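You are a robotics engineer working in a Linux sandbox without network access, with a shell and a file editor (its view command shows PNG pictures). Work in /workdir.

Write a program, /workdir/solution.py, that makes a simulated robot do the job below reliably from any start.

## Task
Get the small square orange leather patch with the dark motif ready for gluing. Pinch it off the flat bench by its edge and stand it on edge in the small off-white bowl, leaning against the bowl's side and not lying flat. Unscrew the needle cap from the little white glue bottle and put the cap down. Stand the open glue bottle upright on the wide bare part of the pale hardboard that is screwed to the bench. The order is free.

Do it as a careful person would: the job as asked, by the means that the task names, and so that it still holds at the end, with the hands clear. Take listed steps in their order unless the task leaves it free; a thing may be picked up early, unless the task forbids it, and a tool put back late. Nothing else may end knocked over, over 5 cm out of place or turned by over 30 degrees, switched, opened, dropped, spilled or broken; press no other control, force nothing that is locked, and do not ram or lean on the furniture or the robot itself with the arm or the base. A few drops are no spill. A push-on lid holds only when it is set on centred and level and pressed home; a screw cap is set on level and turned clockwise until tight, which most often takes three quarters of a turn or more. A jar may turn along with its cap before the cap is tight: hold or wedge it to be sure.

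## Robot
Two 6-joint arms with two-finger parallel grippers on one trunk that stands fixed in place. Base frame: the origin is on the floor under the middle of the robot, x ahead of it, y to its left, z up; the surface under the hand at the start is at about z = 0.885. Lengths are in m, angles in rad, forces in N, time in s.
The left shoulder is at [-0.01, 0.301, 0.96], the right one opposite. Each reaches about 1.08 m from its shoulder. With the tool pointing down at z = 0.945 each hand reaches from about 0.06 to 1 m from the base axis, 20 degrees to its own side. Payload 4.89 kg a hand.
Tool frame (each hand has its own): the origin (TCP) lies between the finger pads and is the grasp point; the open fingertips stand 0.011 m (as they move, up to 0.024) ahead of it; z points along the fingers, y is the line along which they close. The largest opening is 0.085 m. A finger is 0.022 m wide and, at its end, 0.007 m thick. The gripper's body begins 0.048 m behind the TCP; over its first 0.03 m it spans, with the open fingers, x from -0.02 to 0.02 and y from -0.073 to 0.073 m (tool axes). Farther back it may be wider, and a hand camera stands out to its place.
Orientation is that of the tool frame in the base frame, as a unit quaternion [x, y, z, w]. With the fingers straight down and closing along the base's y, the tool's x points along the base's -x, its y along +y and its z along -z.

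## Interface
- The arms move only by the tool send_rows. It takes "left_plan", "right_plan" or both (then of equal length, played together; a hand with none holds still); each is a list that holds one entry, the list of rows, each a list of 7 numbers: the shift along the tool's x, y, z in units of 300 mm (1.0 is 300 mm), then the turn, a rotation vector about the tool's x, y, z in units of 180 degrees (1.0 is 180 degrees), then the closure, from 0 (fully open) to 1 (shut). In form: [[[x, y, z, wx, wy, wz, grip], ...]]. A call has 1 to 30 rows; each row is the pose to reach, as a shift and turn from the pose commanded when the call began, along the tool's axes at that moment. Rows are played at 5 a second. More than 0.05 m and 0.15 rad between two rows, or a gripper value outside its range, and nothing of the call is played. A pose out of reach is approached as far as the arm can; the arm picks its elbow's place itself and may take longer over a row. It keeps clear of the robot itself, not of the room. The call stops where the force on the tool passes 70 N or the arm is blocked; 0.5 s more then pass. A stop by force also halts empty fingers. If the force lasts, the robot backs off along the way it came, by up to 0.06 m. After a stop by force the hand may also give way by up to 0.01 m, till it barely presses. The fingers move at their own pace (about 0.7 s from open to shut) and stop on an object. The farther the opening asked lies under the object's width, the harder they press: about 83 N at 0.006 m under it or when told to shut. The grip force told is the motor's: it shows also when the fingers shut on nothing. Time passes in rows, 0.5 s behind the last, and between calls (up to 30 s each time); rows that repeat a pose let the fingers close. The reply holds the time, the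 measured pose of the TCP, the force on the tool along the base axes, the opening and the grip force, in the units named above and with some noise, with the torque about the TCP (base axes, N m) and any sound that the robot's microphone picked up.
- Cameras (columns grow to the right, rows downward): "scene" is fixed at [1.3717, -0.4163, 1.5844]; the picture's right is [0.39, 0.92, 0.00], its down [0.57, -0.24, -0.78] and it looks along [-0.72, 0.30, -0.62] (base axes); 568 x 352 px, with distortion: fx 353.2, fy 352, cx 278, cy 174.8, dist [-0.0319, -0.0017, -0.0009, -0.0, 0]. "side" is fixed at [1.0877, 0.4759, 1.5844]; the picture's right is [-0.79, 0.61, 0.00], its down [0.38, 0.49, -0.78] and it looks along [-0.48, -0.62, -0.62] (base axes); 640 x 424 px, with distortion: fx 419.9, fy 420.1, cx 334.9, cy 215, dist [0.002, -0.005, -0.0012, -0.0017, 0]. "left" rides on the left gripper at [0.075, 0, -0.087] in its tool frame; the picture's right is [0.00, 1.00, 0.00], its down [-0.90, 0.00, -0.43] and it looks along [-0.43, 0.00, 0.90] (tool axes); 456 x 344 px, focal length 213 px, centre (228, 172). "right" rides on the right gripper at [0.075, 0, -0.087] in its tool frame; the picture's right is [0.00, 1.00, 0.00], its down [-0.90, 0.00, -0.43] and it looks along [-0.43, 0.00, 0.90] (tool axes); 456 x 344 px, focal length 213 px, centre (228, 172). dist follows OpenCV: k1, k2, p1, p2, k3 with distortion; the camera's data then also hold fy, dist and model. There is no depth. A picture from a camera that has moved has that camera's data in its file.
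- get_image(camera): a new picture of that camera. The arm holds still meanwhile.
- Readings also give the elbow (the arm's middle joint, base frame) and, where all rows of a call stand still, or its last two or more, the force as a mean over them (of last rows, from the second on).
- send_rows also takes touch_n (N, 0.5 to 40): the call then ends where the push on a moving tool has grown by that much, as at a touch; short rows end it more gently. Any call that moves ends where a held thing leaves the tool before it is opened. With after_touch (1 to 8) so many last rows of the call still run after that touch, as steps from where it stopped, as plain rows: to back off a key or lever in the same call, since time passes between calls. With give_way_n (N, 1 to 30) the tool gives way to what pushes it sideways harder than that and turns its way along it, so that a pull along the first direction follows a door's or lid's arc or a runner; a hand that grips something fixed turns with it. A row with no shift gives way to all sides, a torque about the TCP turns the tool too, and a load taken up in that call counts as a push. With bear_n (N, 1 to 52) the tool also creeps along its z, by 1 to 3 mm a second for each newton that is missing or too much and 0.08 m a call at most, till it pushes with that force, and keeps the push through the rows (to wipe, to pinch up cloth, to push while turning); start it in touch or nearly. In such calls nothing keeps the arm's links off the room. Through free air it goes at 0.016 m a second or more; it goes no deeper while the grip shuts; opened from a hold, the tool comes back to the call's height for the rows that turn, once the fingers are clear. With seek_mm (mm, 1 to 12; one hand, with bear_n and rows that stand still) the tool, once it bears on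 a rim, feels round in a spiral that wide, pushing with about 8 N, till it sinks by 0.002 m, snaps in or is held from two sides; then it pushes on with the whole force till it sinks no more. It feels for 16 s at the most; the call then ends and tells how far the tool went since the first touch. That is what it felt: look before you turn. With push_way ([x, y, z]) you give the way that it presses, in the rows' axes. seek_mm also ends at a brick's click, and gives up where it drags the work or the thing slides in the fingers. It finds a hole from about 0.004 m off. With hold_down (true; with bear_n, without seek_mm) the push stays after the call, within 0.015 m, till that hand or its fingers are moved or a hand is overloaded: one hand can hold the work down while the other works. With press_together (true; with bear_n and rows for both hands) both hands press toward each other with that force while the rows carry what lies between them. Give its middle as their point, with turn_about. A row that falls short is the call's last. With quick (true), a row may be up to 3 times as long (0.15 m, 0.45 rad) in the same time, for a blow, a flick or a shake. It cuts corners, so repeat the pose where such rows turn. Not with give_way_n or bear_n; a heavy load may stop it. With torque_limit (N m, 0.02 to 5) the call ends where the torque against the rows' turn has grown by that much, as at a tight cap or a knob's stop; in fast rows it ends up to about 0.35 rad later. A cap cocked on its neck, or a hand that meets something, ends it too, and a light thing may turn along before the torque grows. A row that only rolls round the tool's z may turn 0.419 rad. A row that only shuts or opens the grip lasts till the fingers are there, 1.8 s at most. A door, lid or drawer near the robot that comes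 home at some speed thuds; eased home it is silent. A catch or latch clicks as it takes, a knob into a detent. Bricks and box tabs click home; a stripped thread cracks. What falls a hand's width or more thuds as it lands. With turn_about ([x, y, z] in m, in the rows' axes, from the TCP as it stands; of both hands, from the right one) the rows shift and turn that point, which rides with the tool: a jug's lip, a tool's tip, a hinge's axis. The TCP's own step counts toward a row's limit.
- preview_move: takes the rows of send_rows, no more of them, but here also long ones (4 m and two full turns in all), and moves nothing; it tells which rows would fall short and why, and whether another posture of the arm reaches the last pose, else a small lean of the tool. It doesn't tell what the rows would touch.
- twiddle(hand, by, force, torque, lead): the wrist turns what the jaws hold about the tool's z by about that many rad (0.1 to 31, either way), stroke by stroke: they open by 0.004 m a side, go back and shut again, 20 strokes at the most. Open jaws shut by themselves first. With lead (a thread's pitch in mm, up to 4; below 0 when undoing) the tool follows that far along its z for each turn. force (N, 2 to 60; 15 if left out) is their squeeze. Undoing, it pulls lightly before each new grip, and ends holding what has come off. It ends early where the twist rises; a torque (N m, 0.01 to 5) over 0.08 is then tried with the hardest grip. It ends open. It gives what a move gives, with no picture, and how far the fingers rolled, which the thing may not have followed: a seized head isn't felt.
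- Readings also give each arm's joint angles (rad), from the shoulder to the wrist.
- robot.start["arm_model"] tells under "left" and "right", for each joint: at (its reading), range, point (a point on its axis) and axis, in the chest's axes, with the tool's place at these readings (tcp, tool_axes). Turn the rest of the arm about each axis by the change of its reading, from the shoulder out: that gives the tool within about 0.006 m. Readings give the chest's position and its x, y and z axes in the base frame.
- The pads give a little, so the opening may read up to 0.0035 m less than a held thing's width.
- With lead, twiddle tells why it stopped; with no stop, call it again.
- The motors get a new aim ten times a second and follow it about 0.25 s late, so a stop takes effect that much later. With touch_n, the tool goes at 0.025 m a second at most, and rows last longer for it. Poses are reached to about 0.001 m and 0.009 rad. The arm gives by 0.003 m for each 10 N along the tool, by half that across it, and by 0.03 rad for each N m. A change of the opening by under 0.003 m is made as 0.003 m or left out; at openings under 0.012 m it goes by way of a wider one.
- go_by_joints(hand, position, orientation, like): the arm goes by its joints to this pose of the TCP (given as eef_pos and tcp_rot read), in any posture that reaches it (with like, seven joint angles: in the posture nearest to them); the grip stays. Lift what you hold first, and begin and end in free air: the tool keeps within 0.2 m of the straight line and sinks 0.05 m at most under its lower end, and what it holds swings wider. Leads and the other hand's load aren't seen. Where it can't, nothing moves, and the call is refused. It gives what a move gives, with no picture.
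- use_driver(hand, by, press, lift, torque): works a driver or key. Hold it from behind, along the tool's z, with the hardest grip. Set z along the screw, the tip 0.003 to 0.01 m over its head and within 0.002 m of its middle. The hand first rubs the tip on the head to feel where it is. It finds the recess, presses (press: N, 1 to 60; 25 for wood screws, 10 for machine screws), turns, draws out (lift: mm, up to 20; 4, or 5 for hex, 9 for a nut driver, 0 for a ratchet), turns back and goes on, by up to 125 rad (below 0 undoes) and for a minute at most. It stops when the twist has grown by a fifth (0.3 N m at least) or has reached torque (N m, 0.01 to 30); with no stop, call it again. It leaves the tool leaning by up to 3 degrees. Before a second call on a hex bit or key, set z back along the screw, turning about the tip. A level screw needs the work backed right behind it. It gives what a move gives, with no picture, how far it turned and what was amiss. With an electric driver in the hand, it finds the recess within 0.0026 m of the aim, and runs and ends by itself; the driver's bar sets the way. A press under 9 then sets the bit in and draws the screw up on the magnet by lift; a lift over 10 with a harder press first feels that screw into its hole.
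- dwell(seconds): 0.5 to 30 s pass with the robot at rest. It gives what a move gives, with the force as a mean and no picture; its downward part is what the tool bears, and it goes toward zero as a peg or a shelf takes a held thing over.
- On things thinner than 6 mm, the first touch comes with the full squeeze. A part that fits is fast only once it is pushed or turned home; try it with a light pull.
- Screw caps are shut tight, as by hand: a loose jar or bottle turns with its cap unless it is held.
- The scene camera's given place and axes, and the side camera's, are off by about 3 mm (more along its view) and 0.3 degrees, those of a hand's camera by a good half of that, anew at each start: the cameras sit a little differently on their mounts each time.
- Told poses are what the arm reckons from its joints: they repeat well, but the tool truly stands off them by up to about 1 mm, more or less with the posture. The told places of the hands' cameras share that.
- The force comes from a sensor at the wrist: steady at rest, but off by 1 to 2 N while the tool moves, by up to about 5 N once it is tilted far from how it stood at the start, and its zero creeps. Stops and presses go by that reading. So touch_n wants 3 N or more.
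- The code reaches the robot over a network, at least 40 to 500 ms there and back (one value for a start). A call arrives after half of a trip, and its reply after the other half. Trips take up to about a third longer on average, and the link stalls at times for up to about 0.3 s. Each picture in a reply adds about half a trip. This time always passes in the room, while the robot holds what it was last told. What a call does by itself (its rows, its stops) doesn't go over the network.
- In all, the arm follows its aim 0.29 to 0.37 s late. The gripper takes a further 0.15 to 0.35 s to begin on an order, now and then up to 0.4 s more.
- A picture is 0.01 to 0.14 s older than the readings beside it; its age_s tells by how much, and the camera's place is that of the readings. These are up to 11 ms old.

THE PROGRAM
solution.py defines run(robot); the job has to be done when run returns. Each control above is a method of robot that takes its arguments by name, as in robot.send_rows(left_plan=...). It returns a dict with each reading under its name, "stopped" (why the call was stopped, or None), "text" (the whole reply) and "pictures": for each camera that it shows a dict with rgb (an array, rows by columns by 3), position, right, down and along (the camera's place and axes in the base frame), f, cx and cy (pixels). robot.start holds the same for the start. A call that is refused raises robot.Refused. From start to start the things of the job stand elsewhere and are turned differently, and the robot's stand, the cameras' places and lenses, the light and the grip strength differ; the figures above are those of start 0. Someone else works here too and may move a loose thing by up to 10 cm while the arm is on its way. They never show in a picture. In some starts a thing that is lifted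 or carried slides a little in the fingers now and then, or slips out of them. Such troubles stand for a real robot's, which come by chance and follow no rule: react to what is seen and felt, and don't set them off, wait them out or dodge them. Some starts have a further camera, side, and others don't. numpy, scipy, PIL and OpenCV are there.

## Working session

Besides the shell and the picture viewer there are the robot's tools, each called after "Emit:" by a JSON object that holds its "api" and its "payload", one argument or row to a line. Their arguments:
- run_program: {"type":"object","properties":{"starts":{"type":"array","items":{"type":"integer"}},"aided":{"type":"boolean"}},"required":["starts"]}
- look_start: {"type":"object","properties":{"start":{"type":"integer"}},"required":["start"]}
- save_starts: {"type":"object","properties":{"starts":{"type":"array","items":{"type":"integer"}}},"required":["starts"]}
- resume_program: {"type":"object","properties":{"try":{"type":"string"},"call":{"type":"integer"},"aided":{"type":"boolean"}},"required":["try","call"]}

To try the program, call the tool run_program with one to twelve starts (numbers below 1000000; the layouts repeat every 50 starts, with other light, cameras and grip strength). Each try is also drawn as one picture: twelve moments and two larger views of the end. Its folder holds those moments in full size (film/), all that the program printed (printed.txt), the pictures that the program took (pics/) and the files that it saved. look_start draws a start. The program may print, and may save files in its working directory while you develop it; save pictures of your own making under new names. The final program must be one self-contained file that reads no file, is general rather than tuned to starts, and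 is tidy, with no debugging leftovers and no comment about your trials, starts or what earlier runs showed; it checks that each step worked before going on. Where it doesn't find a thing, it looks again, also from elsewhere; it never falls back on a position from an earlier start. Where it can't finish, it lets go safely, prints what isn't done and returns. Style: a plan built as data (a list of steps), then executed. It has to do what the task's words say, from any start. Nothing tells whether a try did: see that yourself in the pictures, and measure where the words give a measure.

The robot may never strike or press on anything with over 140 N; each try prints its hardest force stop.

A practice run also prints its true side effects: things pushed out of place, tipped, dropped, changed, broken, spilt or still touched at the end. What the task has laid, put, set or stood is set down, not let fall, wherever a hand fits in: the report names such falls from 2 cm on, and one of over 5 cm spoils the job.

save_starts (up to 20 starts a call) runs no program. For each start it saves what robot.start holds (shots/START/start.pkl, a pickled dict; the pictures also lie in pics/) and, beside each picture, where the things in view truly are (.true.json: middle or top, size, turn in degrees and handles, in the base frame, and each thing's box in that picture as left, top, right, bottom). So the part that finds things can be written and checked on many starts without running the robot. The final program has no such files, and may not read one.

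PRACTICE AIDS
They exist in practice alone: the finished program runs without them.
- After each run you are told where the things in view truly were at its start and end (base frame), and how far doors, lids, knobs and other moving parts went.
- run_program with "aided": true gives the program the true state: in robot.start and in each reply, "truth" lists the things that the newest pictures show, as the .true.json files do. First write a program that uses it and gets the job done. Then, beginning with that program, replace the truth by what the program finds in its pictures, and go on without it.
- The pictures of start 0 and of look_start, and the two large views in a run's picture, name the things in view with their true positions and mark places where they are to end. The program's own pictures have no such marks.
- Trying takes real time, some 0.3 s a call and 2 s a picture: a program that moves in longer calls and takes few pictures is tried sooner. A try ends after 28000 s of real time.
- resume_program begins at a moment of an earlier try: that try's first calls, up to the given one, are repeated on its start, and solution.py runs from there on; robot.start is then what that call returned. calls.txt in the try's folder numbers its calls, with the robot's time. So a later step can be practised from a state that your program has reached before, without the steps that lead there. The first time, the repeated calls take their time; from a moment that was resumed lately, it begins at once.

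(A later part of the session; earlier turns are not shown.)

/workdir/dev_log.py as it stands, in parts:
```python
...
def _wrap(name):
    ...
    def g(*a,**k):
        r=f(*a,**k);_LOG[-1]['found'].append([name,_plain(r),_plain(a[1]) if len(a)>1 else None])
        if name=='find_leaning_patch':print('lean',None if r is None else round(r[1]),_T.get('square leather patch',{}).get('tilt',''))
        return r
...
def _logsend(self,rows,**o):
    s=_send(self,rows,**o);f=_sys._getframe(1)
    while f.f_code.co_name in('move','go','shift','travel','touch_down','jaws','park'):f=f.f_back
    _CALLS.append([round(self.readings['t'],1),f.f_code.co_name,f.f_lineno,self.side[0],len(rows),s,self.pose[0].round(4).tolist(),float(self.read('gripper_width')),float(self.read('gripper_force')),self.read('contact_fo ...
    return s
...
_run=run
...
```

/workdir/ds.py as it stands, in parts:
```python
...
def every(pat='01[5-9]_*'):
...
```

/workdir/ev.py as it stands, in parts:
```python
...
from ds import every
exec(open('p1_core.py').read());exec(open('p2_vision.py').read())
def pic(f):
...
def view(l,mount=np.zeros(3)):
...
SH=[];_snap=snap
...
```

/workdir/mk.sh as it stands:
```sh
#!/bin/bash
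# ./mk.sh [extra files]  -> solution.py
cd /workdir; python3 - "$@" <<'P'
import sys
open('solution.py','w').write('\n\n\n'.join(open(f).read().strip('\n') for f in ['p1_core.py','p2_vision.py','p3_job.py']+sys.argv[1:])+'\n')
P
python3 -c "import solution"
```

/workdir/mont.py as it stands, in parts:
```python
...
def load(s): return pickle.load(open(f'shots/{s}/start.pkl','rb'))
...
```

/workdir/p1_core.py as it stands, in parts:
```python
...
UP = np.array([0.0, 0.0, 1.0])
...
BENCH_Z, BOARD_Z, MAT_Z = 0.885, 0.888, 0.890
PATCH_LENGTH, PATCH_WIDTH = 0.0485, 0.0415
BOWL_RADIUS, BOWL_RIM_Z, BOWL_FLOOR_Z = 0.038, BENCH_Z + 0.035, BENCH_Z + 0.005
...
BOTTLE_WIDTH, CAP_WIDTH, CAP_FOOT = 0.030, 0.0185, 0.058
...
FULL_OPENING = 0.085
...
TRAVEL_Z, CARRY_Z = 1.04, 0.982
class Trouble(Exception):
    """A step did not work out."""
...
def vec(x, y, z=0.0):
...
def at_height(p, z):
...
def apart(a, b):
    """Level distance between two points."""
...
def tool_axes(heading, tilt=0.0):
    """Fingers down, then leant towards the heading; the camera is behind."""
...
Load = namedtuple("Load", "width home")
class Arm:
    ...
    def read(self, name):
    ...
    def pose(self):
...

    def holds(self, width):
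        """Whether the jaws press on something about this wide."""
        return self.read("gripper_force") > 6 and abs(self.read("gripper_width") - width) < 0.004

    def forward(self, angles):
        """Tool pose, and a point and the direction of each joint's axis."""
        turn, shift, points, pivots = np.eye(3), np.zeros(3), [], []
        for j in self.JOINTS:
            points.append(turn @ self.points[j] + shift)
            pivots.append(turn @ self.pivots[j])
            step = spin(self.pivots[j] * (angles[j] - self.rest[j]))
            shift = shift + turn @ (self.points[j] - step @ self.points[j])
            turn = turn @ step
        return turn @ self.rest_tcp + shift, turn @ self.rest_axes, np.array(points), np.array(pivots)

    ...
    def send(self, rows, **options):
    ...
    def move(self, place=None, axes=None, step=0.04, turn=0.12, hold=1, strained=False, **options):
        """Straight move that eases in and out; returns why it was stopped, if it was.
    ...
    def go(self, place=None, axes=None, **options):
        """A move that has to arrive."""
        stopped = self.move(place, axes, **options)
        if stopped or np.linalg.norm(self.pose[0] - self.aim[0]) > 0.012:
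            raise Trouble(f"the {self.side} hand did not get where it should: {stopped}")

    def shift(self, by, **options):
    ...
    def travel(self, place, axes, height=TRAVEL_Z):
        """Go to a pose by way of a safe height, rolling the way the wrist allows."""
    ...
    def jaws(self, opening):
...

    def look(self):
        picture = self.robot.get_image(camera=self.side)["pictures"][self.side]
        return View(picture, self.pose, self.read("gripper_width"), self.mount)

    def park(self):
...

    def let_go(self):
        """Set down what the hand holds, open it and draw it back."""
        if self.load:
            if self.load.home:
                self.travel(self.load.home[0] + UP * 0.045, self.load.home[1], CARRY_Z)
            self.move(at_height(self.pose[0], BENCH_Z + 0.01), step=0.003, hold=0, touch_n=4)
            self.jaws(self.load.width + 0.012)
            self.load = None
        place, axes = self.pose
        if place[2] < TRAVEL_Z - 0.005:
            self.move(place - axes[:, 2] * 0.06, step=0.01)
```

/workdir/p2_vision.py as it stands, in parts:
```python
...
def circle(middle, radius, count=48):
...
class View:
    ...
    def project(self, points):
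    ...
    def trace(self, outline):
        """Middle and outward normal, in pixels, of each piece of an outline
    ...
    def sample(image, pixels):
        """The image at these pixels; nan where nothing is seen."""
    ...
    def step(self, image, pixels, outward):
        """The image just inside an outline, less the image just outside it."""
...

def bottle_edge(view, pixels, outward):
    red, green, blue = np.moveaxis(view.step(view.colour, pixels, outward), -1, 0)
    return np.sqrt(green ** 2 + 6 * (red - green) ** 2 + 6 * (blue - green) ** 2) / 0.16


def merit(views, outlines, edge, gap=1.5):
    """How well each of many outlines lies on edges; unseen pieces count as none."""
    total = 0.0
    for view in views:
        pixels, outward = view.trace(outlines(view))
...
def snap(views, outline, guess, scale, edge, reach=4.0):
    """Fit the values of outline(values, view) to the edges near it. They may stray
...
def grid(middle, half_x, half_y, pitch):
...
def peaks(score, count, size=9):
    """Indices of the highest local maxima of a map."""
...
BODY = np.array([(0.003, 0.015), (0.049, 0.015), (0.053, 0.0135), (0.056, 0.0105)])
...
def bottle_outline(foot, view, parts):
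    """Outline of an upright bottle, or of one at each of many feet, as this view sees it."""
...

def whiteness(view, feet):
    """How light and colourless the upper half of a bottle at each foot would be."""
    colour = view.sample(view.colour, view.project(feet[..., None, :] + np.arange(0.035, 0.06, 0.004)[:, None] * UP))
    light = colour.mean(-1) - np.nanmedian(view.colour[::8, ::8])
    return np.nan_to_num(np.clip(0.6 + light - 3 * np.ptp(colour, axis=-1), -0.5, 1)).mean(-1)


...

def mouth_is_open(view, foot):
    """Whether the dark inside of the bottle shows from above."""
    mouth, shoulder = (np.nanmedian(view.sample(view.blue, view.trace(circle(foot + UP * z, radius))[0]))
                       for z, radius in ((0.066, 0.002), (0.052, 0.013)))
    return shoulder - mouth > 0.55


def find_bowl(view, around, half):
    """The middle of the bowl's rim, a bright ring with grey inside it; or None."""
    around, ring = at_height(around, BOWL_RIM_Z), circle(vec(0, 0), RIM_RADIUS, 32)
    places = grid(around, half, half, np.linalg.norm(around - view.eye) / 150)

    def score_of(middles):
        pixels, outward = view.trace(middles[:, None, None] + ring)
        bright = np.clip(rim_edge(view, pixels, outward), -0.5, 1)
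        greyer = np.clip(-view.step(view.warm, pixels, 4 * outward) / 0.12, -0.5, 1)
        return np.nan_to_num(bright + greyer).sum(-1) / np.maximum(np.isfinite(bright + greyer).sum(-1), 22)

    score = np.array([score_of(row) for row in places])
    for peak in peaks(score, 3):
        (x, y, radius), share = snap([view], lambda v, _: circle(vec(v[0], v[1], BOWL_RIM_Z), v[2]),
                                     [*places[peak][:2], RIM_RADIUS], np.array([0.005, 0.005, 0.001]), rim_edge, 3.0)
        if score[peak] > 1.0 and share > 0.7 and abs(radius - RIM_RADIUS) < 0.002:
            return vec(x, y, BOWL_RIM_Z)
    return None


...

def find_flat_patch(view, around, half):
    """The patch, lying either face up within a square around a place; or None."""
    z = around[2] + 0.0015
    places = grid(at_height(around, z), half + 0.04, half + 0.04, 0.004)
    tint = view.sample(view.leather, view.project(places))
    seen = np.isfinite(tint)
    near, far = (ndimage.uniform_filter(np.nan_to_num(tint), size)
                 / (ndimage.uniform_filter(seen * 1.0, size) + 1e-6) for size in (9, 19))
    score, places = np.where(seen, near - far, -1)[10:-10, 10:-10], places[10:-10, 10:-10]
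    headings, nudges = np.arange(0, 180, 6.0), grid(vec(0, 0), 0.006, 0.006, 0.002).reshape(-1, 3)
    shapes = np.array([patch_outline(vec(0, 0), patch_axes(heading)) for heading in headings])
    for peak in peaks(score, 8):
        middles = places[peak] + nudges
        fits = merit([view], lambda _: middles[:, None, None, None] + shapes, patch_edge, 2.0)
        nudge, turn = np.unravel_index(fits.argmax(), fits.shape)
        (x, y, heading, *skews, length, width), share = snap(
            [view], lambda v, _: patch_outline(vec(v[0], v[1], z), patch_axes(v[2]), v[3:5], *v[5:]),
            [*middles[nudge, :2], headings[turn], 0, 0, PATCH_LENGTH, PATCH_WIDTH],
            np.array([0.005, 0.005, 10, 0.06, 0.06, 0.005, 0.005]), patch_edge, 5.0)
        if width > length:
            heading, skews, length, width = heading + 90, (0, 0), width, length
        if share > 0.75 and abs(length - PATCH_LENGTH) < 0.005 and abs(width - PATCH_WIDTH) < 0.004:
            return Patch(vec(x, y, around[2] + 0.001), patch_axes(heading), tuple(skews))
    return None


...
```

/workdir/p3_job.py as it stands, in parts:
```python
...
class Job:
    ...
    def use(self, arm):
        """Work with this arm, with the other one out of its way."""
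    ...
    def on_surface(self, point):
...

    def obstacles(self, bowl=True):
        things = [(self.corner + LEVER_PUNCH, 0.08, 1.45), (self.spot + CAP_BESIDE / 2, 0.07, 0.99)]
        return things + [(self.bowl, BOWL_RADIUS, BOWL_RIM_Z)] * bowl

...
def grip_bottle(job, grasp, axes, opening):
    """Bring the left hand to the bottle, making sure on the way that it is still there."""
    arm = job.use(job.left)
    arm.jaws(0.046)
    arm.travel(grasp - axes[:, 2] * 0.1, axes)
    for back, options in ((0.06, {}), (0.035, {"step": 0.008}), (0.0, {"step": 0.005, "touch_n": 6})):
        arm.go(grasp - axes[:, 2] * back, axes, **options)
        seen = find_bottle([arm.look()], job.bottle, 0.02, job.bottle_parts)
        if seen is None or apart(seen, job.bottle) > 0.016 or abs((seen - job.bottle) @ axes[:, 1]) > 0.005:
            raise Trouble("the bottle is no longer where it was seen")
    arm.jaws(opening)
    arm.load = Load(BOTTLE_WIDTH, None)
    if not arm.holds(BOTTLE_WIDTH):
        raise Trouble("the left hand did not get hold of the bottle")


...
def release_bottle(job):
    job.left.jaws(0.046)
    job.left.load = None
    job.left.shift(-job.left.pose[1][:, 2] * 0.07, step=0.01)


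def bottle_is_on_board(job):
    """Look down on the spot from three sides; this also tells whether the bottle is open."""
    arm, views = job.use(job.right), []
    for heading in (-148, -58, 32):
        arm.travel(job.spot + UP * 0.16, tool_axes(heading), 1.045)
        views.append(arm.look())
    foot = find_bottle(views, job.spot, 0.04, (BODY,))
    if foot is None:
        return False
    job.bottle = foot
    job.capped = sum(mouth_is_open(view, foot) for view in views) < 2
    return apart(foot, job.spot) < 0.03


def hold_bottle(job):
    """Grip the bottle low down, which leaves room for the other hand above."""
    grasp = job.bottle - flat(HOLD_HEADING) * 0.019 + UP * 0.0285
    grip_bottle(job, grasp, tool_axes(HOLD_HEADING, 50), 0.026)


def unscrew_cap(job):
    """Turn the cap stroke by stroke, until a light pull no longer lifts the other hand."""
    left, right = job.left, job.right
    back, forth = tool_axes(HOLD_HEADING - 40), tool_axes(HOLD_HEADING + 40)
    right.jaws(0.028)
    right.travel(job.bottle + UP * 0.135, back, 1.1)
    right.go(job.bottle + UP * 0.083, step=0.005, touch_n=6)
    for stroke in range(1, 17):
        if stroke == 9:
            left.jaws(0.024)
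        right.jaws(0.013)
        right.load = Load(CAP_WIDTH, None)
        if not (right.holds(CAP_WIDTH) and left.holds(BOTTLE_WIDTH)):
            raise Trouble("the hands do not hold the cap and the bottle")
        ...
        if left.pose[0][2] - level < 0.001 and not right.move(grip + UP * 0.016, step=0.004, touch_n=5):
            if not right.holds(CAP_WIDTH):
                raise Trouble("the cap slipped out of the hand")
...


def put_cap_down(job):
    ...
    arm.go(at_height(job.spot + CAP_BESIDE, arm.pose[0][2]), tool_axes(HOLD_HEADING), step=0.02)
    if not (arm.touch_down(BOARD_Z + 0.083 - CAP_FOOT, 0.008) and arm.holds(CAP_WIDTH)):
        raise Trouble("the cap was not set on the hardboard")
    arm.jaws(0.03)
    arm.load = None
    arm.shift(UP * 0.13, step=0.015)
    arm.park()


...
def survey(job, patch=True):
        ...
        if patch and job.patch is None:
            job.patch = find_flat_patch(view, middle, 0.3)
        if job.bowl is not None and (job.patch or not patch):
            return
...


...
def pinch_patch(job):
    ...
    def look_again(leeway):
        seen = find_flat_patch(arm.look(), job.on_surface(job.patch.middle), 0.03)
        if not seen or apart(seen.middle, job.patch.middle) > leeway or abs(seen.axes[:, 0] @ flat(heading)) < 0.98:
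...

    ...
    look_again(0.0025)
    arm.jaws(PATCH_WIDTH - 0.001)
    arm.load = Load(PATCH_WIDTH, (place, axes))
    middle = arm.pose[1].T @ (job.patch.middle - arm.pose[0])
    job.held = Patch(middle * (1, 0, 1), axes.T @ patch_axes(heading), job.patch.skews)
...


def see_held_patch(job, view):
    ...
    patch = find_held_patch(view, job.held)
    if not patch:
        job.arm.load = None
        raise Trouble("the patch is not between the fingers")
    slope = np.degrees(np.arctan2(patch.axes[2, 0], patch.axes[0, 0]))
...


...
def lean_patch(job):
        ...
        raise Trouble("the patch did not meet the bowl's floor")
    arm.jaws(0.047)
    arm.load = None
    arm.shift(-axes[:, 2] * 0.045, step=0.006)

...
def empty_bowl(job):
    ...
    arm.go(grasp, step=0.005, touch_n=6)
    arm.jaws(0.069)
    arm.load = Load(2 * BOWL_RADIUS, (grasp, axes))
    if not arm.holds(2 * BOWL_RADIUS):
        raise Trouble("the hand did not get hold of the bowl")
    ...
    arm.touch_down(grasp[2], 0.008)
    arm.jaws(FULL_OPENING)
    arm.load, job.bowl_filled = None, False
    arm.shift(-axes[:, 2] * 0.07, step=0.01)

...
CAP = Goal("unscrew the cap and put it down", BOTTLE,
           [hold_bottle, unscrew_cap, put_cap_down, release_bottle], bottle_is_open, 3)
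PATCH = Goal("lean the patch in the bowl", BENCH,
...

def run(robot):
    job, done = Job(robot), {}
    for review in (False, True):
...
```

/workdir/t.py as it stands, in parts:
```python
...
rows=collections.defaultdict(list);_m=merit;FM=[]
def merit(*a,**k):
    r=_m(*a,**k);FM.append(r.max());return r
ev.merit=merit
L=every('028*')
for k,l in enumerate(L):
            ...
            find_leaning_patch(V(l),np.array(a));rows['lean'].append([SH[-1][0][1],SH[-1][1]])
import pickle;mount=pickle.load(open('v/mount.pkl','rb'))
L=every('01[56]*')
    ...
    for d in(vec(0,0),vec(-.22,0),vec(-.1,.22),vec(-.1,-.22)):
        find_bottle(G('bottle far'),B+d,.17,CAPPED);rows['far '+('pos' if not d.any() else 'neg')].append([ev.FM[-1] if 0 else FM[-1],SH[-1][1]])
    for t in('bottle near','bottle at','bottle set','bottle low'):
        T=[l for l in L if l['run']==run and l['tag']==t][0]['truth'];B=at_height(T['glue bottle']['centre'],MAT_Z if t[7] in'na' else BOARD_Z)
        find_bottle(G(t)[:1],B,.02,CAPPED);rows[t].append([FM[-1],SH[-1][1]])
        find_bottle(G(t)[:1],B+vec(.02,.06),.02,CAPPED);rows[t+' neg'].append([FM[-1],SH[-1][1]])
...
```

```bash
cd /workdir && python3 - <<'E'
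s=open('p2_vision.py').read()
old=s[s.index('def bottle_edge'):s.index('def merit')]
s=s.replace(old,'''def bottle_edge(view, pixels, outward):
    def change(way):
        red, green, blue = np.moveaxis(view.step(view.colour, pixels, way), -1, 0)
        return np.sqrt(green ** 2 + 6 * (red - green) ** 2 + 6 * (blue - green) ** 2)

    return (change(outward) - change(outward[..., ::-1] * (1, -1))) / 0.14


''')
old=s[s.index('def whiteness'):s.index('def mouth_is_open')]
s=s.replace(old,'''def plain_white(view, feet):
    """How white and free of any pattern the body of a bottle at each foot would be."""
    across = np.cross(UP, view.eye - feet)
    across *= 0.007 / np.linalg.norm(across, axis=-1, keepdims=True)
    body = np.arange(0.008, 0.053, 0.004)[:, None] * UP
    colour = np.array([view.sample(view.colour, view.project((feet + side * across)[:, None] + body))
                       for side in (-1, 0, 1)])
    shoulder = colour[:, :, -3:]
    white = 0.6 + shoulder.mean(-1) - np.nanmedian(view.colour[::8, ::8]) - 3 * np.ptp(shoulder, axis=-1)
    pattern = np.abs(np.diff(colour, 2, axis=2)).mean(-1) / 0.12
    return (np.nan_to_num(np.clip(white, -0.5, 1)).mean((0, 2))
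            - np.nan_to_num(np.minimum(pattern, 1.5), nan=0.5).mean((0, 2)))


def find_bottle(views, around, half, parts):
    """The foot of the upright bottle within a square around a place, or None."""
    places = grid(around, half, half, min(np.linalg.norm(around - view.eye) for view in views) / 100)
    places = places.reshape(-1, 3)
    white = np.min([plain_white(view, places) for view in views], 0)
    likely = np.argsort(-white)[:3000]
    score = merit(views, lambda view: bottle_outline(places[likely], view, parts), bottle_edge) + 0.4 * white[likely]
    (x, y), share = snap(views, lambda v, view: bottle_outline(vec(*v, around[2]), view, parts),
                         places[likely[score.argmax()], :2], np.array([0.01, 0.01]), bottle_edge, 3.0)
    DBG.append([score.max(), white[likely[score.argmax()]], share, score.max() + share])
    return vec(x, y, around[2]) if score.max() > 0.7 and share > 0.5 else None


DBG=[]
''')
open('p2_vision.py','w').write(s)
s=open('t.py').read()
s=s[:s.index("L=every('028*')")]+s[s.index('import pickle;'):]
s=s.replace('[ev.FM[-1] if 0 else FM[-1],SH[-1][1]]','DBG[-1]').replace('[FM[-1],SH[-1][1]]','DBG[-1]')
open('t.py','w').write(s)
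E
python3 t.py | sed 's/| sd[^|]*//'
```

```text
far pos 14 / None | mean 1.22 0.72 0.88 2.10 | min 1.14 0.63 0.73 1.88 | max 1.28 0.81 0.97 2.24
far neg 42 / None | mean 0.32 0.43 0.21 0.53 | min -0.09 -0.33 0.11 0.06 | max 0.57 0.85 0.29 0.79
bottle near 14 / None | mean 1.28 0.70 0.96 2.23 | min 1.25 0.61 0.84 2.15 | max 1.31 0.78 1.00 2.29
bottle near neg 14 / None | mean -0.18 -1.48 0.47 0.29 | min -0.23 -1.74 0.34 0.17 | max -0.15 -1.33 0.55 0.37
bottle at 14 / None | mean 1.14 0.58 0.81 1.96 | min 1.04 0.46 0.66 1.69 | max 1.23 0.64 0.91 2.14
bottle at neg 14 / None | mean -0.14 -0.94 0.23 0.09 | min -0.20 -1.03 0.19 0.04 | max -0.09 -0.85 0.28 0.17
bottle set 14 / None | mean 1.13 0.65 0.83 1.96 | min 1.02 0.49 0.69 1.74 | max 1.23 0.73 0.91 2.11
bottle set neg 14 / None | mean 0.17 -0.15 0.28 0.45 | min 0.03 -0.49 0.22 0.31 | max 0.26 0.04 0.31 0.57
bottle low 14 / None | mean 0.91 0.41 0.67 1.58 | min 0.83 0.23 0.57 1.43 | max 0.96 0.55 0.84 1.80
bottle low neg 14 / None | mean 0.03 -0.58 0.29 0.32 | min -0.04 -0.65 0.22 0.19 | max 0.09 -0.53 0.33 0.42
top 14 / None | mean 0.90 0.31 0.69 1.59 | min 0.73 -0.09 0.56 1.33 | max 1.00 0.51 0.87 1.87
top neg 14 / None | mean 0.09 0.07 0.03 0.12 | min -0.05 -0.36 0.01 -0.04 | max 0.22 0.38 0.05 0.25
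```

```bash
cd /workdir && python3 - <<'E'
s=open('p2_vision.py').read()
s=s.replace('''    DBG.append([score.max(), white[likely[score.argmax()]], share, score.max() + share])
    return vec(x, y, around[2]) if score.max() > 0.7 and share > 0.5 else None


DBG=[]
''','''    return vec(x, y, around[2]) if score.max() + share > 1.05 else None


''')
old=s[s.index('def mouth_is_open'):s.index('def find_bowl')]
s=s.replace(old,'''def mouth_is_open(view, foot):
    """Whether the dark inside of the bottle shows from above."""
    mouth = view.sample(view.blue, view.project(grid(foot + UP * 0.066, 0.005, 0.005, 0.001)))
    shoulder = view.sample(view.blue, view.trace(circle(foot + UP * 0.052, 0.012))[0])
    return np.nanmedian(shoulder) - np.nanpercentile(mouth, 15) > 0.7


''')
s=s.replace("if score[peak] > 1.0 and share > 0.7 and abs","if score[peak] > 1.0 and share > 0.45 and score[peak] + share > 1.85 and abs")
s=s.replace("if share > 0.75 and abs(length - PATCH_LENGTH) < 0.005 and abs(width - PATCH_WIDTH) < 0.004:","if share > 0.8 and abs(length - PATCH_LENGTH) < 0.004 and abs(width - PATCH_WIDTH) < 0.0035:")
open('p2_vision.py','w').write(s)

s=open('p1_core.py').read()
old=s[s.index('    def holds('):s.index('    def forward(')]
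s=s.replace(old,'''    def holds(self):
        """Whether the jaws still bear on something as wide as what they took."""
        opening, asked = self.read("gripper_width"), (1 - self.closure) * FULL_OPENING
        bearing = self.read("gripper_force") > 2.5 or opening > asked + 0.001
        return bool(self.load and bearing and abs(opening - self.load.width) < 0.004)

''')
s=s.replace('''        stopped = self.move(place, axes, **options)
        if stopped or''','''        stopped = self.move(place, axes, **options)
        if stopped and "touch_n" not in options and self.holds():
            stopped = self.move(place, axes, **options)
        if stopped or''')
s=s.replace('''"""A move that has to arrive."""''','''"""A move that has to arrive. A light grip can flutter and stop it: it then goes on, once."""''')
s=s.replace('''    def look(self):''','''    def grasp(self, opening, load):
        """Close on a thing, let the jaws settle and tell whether they hold it."""
        self.jaws(opening)
        self.load = load
        self.send([[0.0] * 6 + [self.closure]] * 3)
        return self.holds()

    def release(self, opening):
        self.jaws(opening)
        self.load = None

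    def look(self):''')
old=s[s.index('    def let_go('):]
s=s.replace(old,'''    def let_go(self):
        """Set down what the hand holds, open it and draw it back."""
        if self.holds() and self.load.home:
            place, axes = self.load.home
            if apart(self.pose[0], place) > 0.01:
                self.travel(place + UP * 0.03, axes, CARRY_Z)
            self.go(at_height(place, min(self.pose[0][2], place[2] + 0.01)), axes, step=0.01)
        if self.holds():
            self.move(at_height(self.pose[0], BENCH_Z + 0.01), step=0.002, hold=0, touch_n=3)
        if self.load:
            self.release(self.load.width + 0.012)
        place, axes = self.pose
        if place[2] < TRAVEL_Z - 0.005:
            self.move(place - axes[:, 2] * 0.06, step=0.01)
''')
open('p1_core.py','w').write(s)

s=open('p3_job.py').read()
def rep(a,b):
    global s
    assert a in s,a
    s=s.replace(a,b)
rep('''    arm.jaws(opening)
    arm.load = Load(BOTTLE_WIDTH, None)
    if not arm.holds(BOTTLE_WIDTH):''','''    if not arm.grasp(opening, Load(BOTTLE_WIDTH, None)):''')
rep('''    if not arm.holds(BOTTLE_WIDTH):
        raise Trouble("the bottle slipped''','''    if not arm.holds():
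        raise Trouble("the bottle slipped''')
rep('''    job.left.jaws(0.046)
    job.left.load = None
''','''    job.left.release(0.046)
''')
old=s[s.index('def bottle_is_on_board'):s.index('def hold_bottle')]
rep(old,'''def views_of_spot(job):
    arm = job.use(job.right)
    for heading in (-58, 32, -148):
        arm.travel(job.spot + UP * 0.16, tool_axes(heading), 1.045)
        yield arm.look()


def bottle_is_on_board(job):
    """Look down on the spot, which also tells whether the bottle is open."""
    for view in views_of_spot(job):
        foot = find_bottle([view], job.spot, 0.04, (BODY,))
        if foot is not None:
            job.bottle, job.capped = foot, not mouth_is_open(view, foot)
            return apart(foot, job.spot) < 0.03
    return False


def measure_bottle(job):
    foot = find_bottle(list(views_of_spot(job)), job.spot, 0.04, (BODY,))
    if foot is None:
        raise Trouble("the bottle does not stand on the hardboard")
    job.bottle = foot


''')
rep('''        right.jaws(0.013)
        right.load = Load(CAP_WIDTH, None)
        if not (right.holds(CAP_WIDTH) and left.holds(BOTTLE_WIDTH)):''','''        if not (right.grasp(0.013, Load(CAP_WIDTH, None)) and left.holds()):''')
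rep("if not right.holds(CAP_WIDTH):","if not right.holds():")
rep('''        right.jaws(0.028)
        right.load = None
''','''        right.release(0.028)
''')
rep("arm.holds(CAP_WIDTH)","arm.holds()")
rep('''    arm.jaws(0.03)
    arm.load = None
    arm.shift(UP * 0.13, step=0.015)
    arm.park()
''','''    arm.release(0.03)
    arm.shift(UP * 0.14, step=0.015)
''')
rep("[hold_bottle, unscrew_cap","[measure_bottle, hold_bottle, unscrew_cap")
rep('''    arm.jaws(PATCH_WIDTH - 0.001)
    arm.load = Load(PATCH_WIDTH, (place, axes))
''','''    if not arm.grasp(PATCH_WIDTH - 0.001, Load(PATCH_WIDTH, (place, axes))):
        raise Trouble("the fingers did not catch the patch's edges")
''')
rep('''    if not patch:
        job.arm.load = None
        raise''','''    if not (patch and job.arm.holds()):
        raise''')
rep('''    arm.jaws(0.047)
    arm.load = None
''','''    arm.release(0.047)
''')
rep('''    arm.jaws(0.069)
    arm.load = Load(2 * BOWL_RADIUS, (grasp, axes))
    if not arm.holds(2 * BOWL_RADIUS):''','''    if not arm.grasp(0.069, Load(2 * BOWL_RADIUS, (grasp, axes))):''')
rep('''    arm.jaws(FULL_OPENING)
    arm.load, job.bowl_filled = None, False
''','''    arm.release(FULL_OPENING)
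    job.bowl_filled = False
''')
rep('''            job.patch = find_flat_patch(view, middle, 0.3)
''','''            job.patch = find_flat_patch(view, middle, 0.3, job.within_reach)
''')
rep('''    def obstacles(self''','''    def within_reach(self, points):
        """Whether places lie on the bare strip of the bench or on the near part of the boards."""
        x, y, _ = np.moveaxis(points - self.corner, -1, 0)
        return x < np.where((y > -0.19) & (y < 0.63), 0.14, -0.02)

    def obstacles(self''')
rep("find_flat_patch(arm.look(), job.on_surface(job.patch.middle), 0.03)","find_flat_patch(arm.look(), job.on_surface(job.patch.middle), 0.03, job.within_reach)")
s=s.replace('within_reach','in_front')
open('p3_job.py','w').write(s)
s=open('p2_vision.py').read()
rep("def find_flat_patch(view, around, half):","def find_flat_patch(view, around, half, allowed):")
rep("np.where(seen, near - far, -1)","np.where(seen & allowed(places), near - far, -1)")
rep("    for peak in peaks(score, 8):\n","    for peak in peaks(score, 8):\n        if score[peak] < 0.03:\n            break\n")
open('p2_vision.py','w').write(s)
s=open('dev_log.py').read()
s=s.replace("'jaws','park')","'jaws','park','grasp','release')").replace("_T.get('square leather patch',{}).get('tilt',''))","_T.get('square leather patch',{}).get('tilt',''),end=' ')")
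s=s.replace("def run(robot):\n    try:_run(robot)","import builtins as _b\ndef print(*a,**k):\n    t=' '.join(map(str,a))\n    if not t.startswith('done'):_b.print(t.replace('did not get where it should: ','').split('; the comm')[0],**k)\ndef run(robot):\n    try:_run(robot)")
open('dev_log.py','w').write(s)
E
./mk.sh dev_log.py
```

```text
(no output)
```

Emit:
{"api": "run_program", "payload": {
  "starts": [1,3,4,6,12,13],
  "aided": true
}}

```text
start 1: the program ran to its end; ended at 329 s after 164 calls; force stops 0; side effects: none; picture: runs/029_start1/film.png
truly, at the start (base frame, m): square leather patch middle [0.368, -0.161, 0.886], turned -35.0 degrees; dye dish middle [0.513, -0.044, 0.903], turned 91.0 degrees; glue bottle middle [0.988, 0.191, 0.923], turned -90.0 degrees; bare hardboard top [0.76, -0.325, 0.888], turned -90.0 degrees; leather pocket strip middle [0.753, 0.134, 0.89], turned -86.0 degrees; leather pocket strip middle [0.756, 0.125, 0.892], turned -90.0 degrees; leather pocket strip middle [0.765, 0.113, 0.894], turned -98.0 degrees; leather pocket strip middle [0.767, 0.112, 0.895], turned -98.0 degrees; lever punch ram middle [0.76, -0.575, 1.066], slid to -0.0 (shut 0.0, open 0.036); rounded leather panel middle [0.746, 0.292, 0.896], turned -85.0 degrees; rounded leather panel middle [0.736, 0.306, 0.893], turned -86.0 degrees; rounded leather panel middle [0.73, 0.313, 0.891], turned -89.0 degrees
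truly, at the end (base frame, m): square leather patch middle [0.536, -0.035, 0.913], turned -54.0 degrees; dye dish middle [0.513, -0.044, 0.903], turned 92.0 degrees; glue bottle middle [0.688, -0.292, 0.921], turned -92.0 degrees; bare hardboard top [0.76, -0.325, 0.888], turned -90.0 degrees; lever punch ram middle [0.76, -0.575, 1.066], slid to -0.0 (shut 0.0, open 0.036); lever punch lever middle [0.788, -0.629, 1.221], turned to -0.0 degrees (shut 0.0, open 90.0); rosette tooling stamp middle [0.725, -0.456, 0.893], turned -90.0 degrees
truly, parts that move: lever punch ram slides from 0 (shut) to 36 (open) mm: -0 at the start, -0 to -0 on the way, -0 at the end; lever punch lever turns from 0 (shut) to 90 (open) degrees: -0 at the start, -0 to -0 on the way, -0 at the end; sanding drum turns from 0 (shut) to 360 (open) degrees: 0 at the start, 0 to 0 on the way, 0 at the end
lean 75 77 lean 75 77

start 3: the program ran to its end; ended at 390 s after 197 calls; force stops 0; side effects: none; picture: runs/029_start3/film.png
truly, at the start (base frame, m): square leather patch middle [0.319, -0.055, 0.886], turned -102.0 degrees; dye dish middle [0.384, -0.473, 0.903], turned -169.0 degrees; glue bottle middle [0.988, 0.141, 0.923], turned -90.0 degrees; bare hardboard top [0.76, -0.375, 0.888], turned -90.0 degrees; leather pocket strip middle [0.753, 0.084, 0.89], turned -86.0 degrees; leather pocket strip middle [0.756, 0.075, 0.892], turned -90.0 degrees; leather pocket strip middle [0.765, 0.063, 0.894], turned -98.0 degrees; leather pocket strip middle [0.767, 0.063, 0.895], turned -98.0 degrees; rounded leather panel middle [0.745, 0.242, 0.896], turned -85.0 degrees; rounded leather panel middle [0.736, 0.256, 0.893], turned -86.0 degrees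; rounded leather panel middle [0.73, 0.263, 0.891], turned -89.0 degrees; rounded leather panel middle [0.747, 0.247, 0.894], turned -83.0 degrees; rosette tooling stamp middle [0.725, -0.506, 0.893], turned -90.0 degrees; camouflage wallet blank middle [0.778, -0.104, 0.892], turned -104.0 degrees; grid mat middle [0.829, 0.05, 0.889], turned -90.0 degrees
truly, at the end (base frame, m): square leather patch middle [0.396, -0.452, 0.913], turned 165.0 degrees; dye dish middle [0.384, -0.473, 0.903], turned -169.0 degrees; glue bottle middle [0.688, -0.336, 0.921], turned -127.0 degrees; bare hardboard top [0.76, -0.375, 0.888], turned -90.0 degrees; lever punch ram middle [0.76, -0.625, 1.066], slid to -0.0 (shut 0.0, open 0.036); lever punch lever middle [0.788, -0.679, 1.221], turned to -0.0 degrees (shut 0.0, open 90.0)
truly, parts that move: lever punch ram slides from 0 (shut) to 36 (open) mm: -0 at the start, -0 to -0 on the way, -0 at the end; lever punch lever turns from 0 (shut) to 90 (open) degrees: -0 at the start, -0 to -0 on the way, -0 at the end; sanding drum turns from 0 (shut) to 360 (open) degrees: 0 at the start, 0 to 0 on the way, 0 at the end; top drawer slides from 0 (shut) to 475 (open) mm: 0 at the start, 0 to 0 on the way, 0 at the end
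lean_patch: the patch did not meet the bowl's floor
lean 76 78 lean 76 78

start 4: the program ran to its end; ended at 508 s after 233 calls; force stops 0; side effects: none; picture: runs/029_start4/film.png
truly, at the start (base frame, m): square leather patch middle [0.447, 0.203, 0.886], turned -54.0 degrees; dye dish middle [0.394, -0.032, 0.903], turned 35.0 degrees; glue bottle middle [0.938, 0.191, 0.923], turned -90.0 degrees; bare hardboard top [0.71, -0.325, 0.888], turned -90.0 degrees; rotary tool switch middle [0.641, 0.451, 0.918], slid to 0.0 (shut 0.0, open 0.007); rounded leather panel middle [0.68, 0.313, 0.891], turned -89.0 degrees; rounded leather panel middle [0.686, 0.306, 0.893], turned -86.0 degrees; rounded leather panel middle [0.696, 0.292, 0.896], turned -85.0 degrees; rounded leather panel middle [0.697, 0.297, 0.894], turned -83.0 degrees; rosette tooling stamp middle [0.675, -0.456, 0.893], turned -90.0 degrees; rotary tool middle [0.676, 0.447, 0.9], turned -6.0 degrees; camouflage wallet blank middle [0.728, -0.054, 0.892], turned -104.0 degrees; lever punch ram middle [0.71, -0.575, 1.066], slid to -0.0 (shut 0.0, open 0.036); sanding drum middle [0.776, 0.435, 0.9], turned to 0.0 degrees (shut 0.0, open 360.0); leather pocket strip middle [0.703, 0.134, 0.89], turned -86.0 degrees; leather pocket strip middle [0.706, 0.125, 0.892], turned -90.0 degrees
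truly, at the end (base frame, m): square leather patch middle [0.32, -0.024, 0.913], turned -115.0 degrees; dye dish middle [0.301, -0.01, 0.903], turned 42.0 degrees; glue bottle middle [0.64, -0.288, 0.921], turned -129.0 degrees; bare hardboard top [0.71, -0.325, 0.888], turned -90.0 degrees; lever punch ram middle [0.71, -0.575, 1.066], slid to -0.0 (shut 0.0, open 0.036); rotary tool switch middle [0.641, 0.451, 0.918], slid to 0.0 (shut 0.0, open 0.007); lever punch lever middle [0.738, -0.629, 1.221], turned to -0.0 degrees (shut 0.0, open 90.0); rosette tooling stamp middle [0.675, -0.456, 0.893], turned -90.0 degrees; rotary tool middle [0.676, 0.447, 0.9], turned -6.0 degrees; rounded leather panel middle [0.68, 0.313, 0.891], turned -89.0 degrees; rounded leather panel middle [0.686, 0.306, 0.893], turned -86.0 degrees
truly, parts that move: rotary tool switch slides from 0 (shut) to 7 (open) mm: 0 at the start, 0 to 0 on the way, 0 at the end; lever punch ram slides from 0 (shut) to 36 (open) mm: -0 at the start, -0 to -0 on the way, -0 at the end; sanding drum turns from 0 (shut) to 360 (open) degrees: 0 at the start, 0 to 0 on the way, 0 at the end; lever punch lever turns from 0 (shut) to 90 (open) degrees: -0 at the start, -0 to -0 on the way, -0 at the end
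pinch_patch: the left hand stopped in row 3 (left hand): the held thing left the tool
lean_patch: the bowl is no longer where it was seen
lean 75 77 lean 74 77

start 6: the program ran to its end; ended at 489 s after 233 calls; force stops 0; side effects: none; picture: runs/029_start6/film.png
truly, at the start (base frame, m): square leather patch middle [0.504, 0.055, 0.886], turned -156.0 degrees; dye dish middle [0.47, -0.086, 0.903], turned -158.0 degrees; glue bottle middle [0.988, 0.141, 0.923], turned -90.0 degrees; bare hardboard top [0.76, -0.375, 0.888], turned -90.0 degrees; rounded leather panel middle [0.73, 0.263, 0.891], turned -89.0 degrees; rounded leather panel middle [0.736, 0.256, 0.893], turned -86.0 degrees; rounded leather panel middle [0.746, 0.242, 0.896], turned -85.0 degrees; rounded leather panel middle [0.747, 0.247, 0.894], turned -83.0 degrees; leather pocket strip middle [0.753, 0.084, 0.89], turned -86.0 degrees; leather pocket strip middle [0.756, 0.075, 0.892], turned -90.0 degrees; rotary tool middle [0.726, 0.397, 0.9], turned -6.0 degrees; leather pocket strip middle [0.765, 0.063, 0.894], turned -98.0 degrees; leather pocket strip middle [0.767, 0.062, 0.895], turned -98.0 degrees
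truly, at the end (base frame, m): square leather patch middle [0.493, -0.094, 0.913], turned 88.0 degrees; dye dish middle [0.471, -0.087, 0.903], turned -157.0 degrees; glue bottle middle [0.69, -0.34, 0.921], turned -127.0 degrees; bare hardboard top [0.76, -0.375, 0.888], turned -90.0 degrees; lever punch ram middle [0.76, -0.625, 1.066], slid to -0.0 (shut 0.0, open 0.036); lever punch lever middle [0.788, -0.679, 1.221], turned to -0.0 degrees (shut 0.0, open 90.0)
truly, parts that move: lever punch ram slides from 0 (shut) to 36 (open) mm: -0 at the start, -0 to -0 on the way, -0 at the end; lever punch lever turns from 0 (shut) to 90 (open) degrees: -0 at the start, -0 to -0 on the way, -0 at the end; sanding drum turns from 0 (shut) to 360 (open) degrees: 0 at the start, 0 to 0 on the way, 0 at the end
lean_patch: the bowl is no longer where it was seen
lean_patch: the bowl is no longer where it was seen
lean 75 77 lean 77 77

start 12: the program ran to its end; ended at 452 s after 218 calls; force stops 0; side effects: none; picture: runs/029_start12/film.png
truly, at the start (base frame, m): square leather patch middle [0.499, -0.174, 0.888], turned -176.0 degrees; dye dish middle [0.399, -0.403, 0.903], turned 113.0 degrees; glue bottle middle [0.938, 0.191, 0.923], turned -90.0 degrees; bare hardboard top [0.71, -0.325, 0.888], turned -90.0 degrees; leather pocket strip middle [0.703, 0.134, 0.89], turned -86.0 degrees; leather pocket strip middle [0.706, 0.125, 0.892], turned -90.0 degrees; rounded leather panel middle [0.696, 0.292, 0.896], turned -85.0 degrees; leather pocket strip middle [0.715, 0.113, 0.894], turned -98.0 degrees; leather pocket strip middle [0.717, 0.112, 0.895], turned -98.0 degrees; rounded leather panel middle [0.686, 0.306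, 0.893], turned -86.0 degrees; rounded leather panel middle [0.697, 0.297, 0.894], turned -83.0 degrees; rounded leather panel middle [0.68, 0.313, 0.891], turned -89.0 degrees; rotary tool switch middle [0.641, 0.451, 0.918], slid to 0.0 (shut 0.0, open 0.007); grid mat middle [0.779, 0.1, 0.889], turned -90.0 degrees; rosette tooling stamp middle [0.675, -0.456, 0.893], turned -90.0 degrees; rotary tool middle [0.676, 0.447, 0.9], turned -6.0 degrees
truly, at the end (base frame, m): square leather patch middle [0.404, -0.427, 0.913], turned 28.0 degrees; dye dish middle [0.399, -0.403, 0.903], turned 112.0 degrees; glue bottle middle [0.637, -0.285, 0.921], turned -120.0 degrees; bare hardboard top [0.71, -0.325, 0.888], turned -90.0 degrees; lever punch ram middle [0.71, -0.575, 1.066], slid to -0.0 (shut 0.0, open 0.036); lever punch lever middle [0.738, -0.629, 1.221], turned to -0.0 degrees (shut 0.0, open 90.0); rosette tooling stamp middle [0.675, -0.456, 0.893], turned -90.0 degrees; rotary tool middle [0.676, 0.447, 0.9], turned -6.0 degrees; rounded leather panel middle [0.68, 0.313, 0.891], turned -89.0 degrees; rounded leather panel middle [0.686, 0.306, 0.893], turned -86.0 degrees
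truly, parts that move: rotary tool switch slides from 0 (shut) to 7 (open) mm: 0 at the start, 0 to 0 on the way, 0 at the end; lever punch ram slides from 0 (shut) to 36 (open) mm: -0 at the start, -0 to -0 on the way, -0 at the end; lever punch lever turns from 0 (shut) to 90 (open) degrees: -0 at the start, -0 to -0 on the way, -0 at the end; sanding drum turns from 0 (shut) to 360 (open) degrees: 0 at the start, 0 to 0 on the way, 0 at the end; gauge foot slides from 0 (shut) to 16 (open) mm: -0 at the start, -0 to -0 on the way, -0 at the end; top drawer slides from 0 (shut) to 475 (open) mm: 0 at the start, 0 to 0 on the way, 0 at the end
lean None 19 lean 74 76 lean 74 76

start 13: the program ran to its end; ended at 1268 s after 646 calls; force stops 0; side effects: none; picture: runs/029_start13/film.png
truly, at the start (base frame, m): square leather patch middle [0.421, -0.09, 0.886], turned -161.0 degrees; dye dish middle [0.34, -0.198, 0.903], turned 140.0 degrees; glue bottle middle [0.938, 0.091, 0.923], turned -90.0 degrees; bare hardboard top [0.71, -0.425, 0.888], turned -90.0 degrees; rounded leather panel middle [0.68, 0.213, 0.891], turned -89.0 degrees; rounded leather panel middle [0.686, 0.206, 0.893], turned -86.0 degrees; rounded leather panel middle [0.695, 0.192, 0.896], turned -85.0 degrees; rounded leather panel middle [0.697, 0.197, 0.894], turned -83.0 degrees; lever punch ram middle [0.71, -0.675, 1.066], slid to -0.0 (shut 0.0, open 0.036); rotary tool switch middle [0.641, 0.351, 0.918], slid to 0.0 (shut 0.0, open 0.007); rosette tooling stamp middle [0.675, -0.556, 0.893], turned -90.0 degrees; rotary tool middle [0.676, 0.347, 0.9], turned -6.0 degrees; leather pocket strip middle [0.703, 0.034, 0.89], turned -86.0 degrees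; leather pocket strip middle [0.706, 0.025, 0.892], turned -90.0 degrees; leather pocket strip middle [0.715, 0.013, 0.894], turned -98.0 degrees; leather pocket strip middle [0.717, 0.013, 0.895], turned -98.0 degrees
truly, at the end (base frame, m): square leather patch middle [0.419, -0.101, 0.886], turned -168.0 degrees; dye dish middle [0.34, -0.198, 0.903], turned 140.0 degrees; glue bottle middle [0.641, -0.393, 0.921], turned -128.0 degrees; bare hardboard top [0.71, -0.425, 0.888], turned -90.0 degrees; lever punch ram middle [0.71, -0.675, 1.066], slid to -0.0 (shut 0.0, open 0.036); rosette tooling stamp middle [0.675, -0.556, 0.893], turned -90.0 degrees; rotary tool middle [0.676, 0.347, 0.9], turned -6.0 degrees; lever punch lever middle [0.738, -0.729, 1.221], turned to -0.0 degrees (shut 0.0, open 90.0); needle cap middle [0.72, -0.389, 0.908], turned -127.0 degrees
truly, parts that move: lever punch ram slides from 0 (shut) to 36 (open) mm: -0 at the start, -0 to -0 on the way, -0 at the end; rotary tool switch slides from 0 (shut) to 7 (open) mm: 0 at the start, 0 to 0 on the way, 0 at the end; lever punch lever turns from 0 (shut) to 90 (open) degrees: -0 at the start, -0 to -0 on the way, -0 at the end; sanding drum turns from 0 (shut) to 360 (open) degrees: 0 at the start, 0 to 0 on the way, 0 at the end
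lean_patch: the bowl is no longer where it was seen
lean_patch: the bowl is no longer where it was seen
lean_patch: the bowl is no longer where it was seen
lean_patch: the bowl is no longer where it was seen
lean_patch: the bowl is no longer where it was seen
lean_patch: the bowl is no longer where it was seen
lean_patch: the bowl is no longer where it was seen
lean_patch: the bowl is no longer where it was seen
lean_patch: the bowl is no longer where it was seen
lean_patch: the bowl is no longer where it was seen
lean_patch: the bowl is no longer where it was seen
lean_patch: the bowl is no longer where it was seen
lean_patch: the bowl is no longer where it was seen
lean_patch: the bowl is no longer where it was seen
lean_patch: the bowl is no longer where it was seen
lean_patch: the bowl is no longer where it was seen
NOT DONE: lean the patch in the bowl
```

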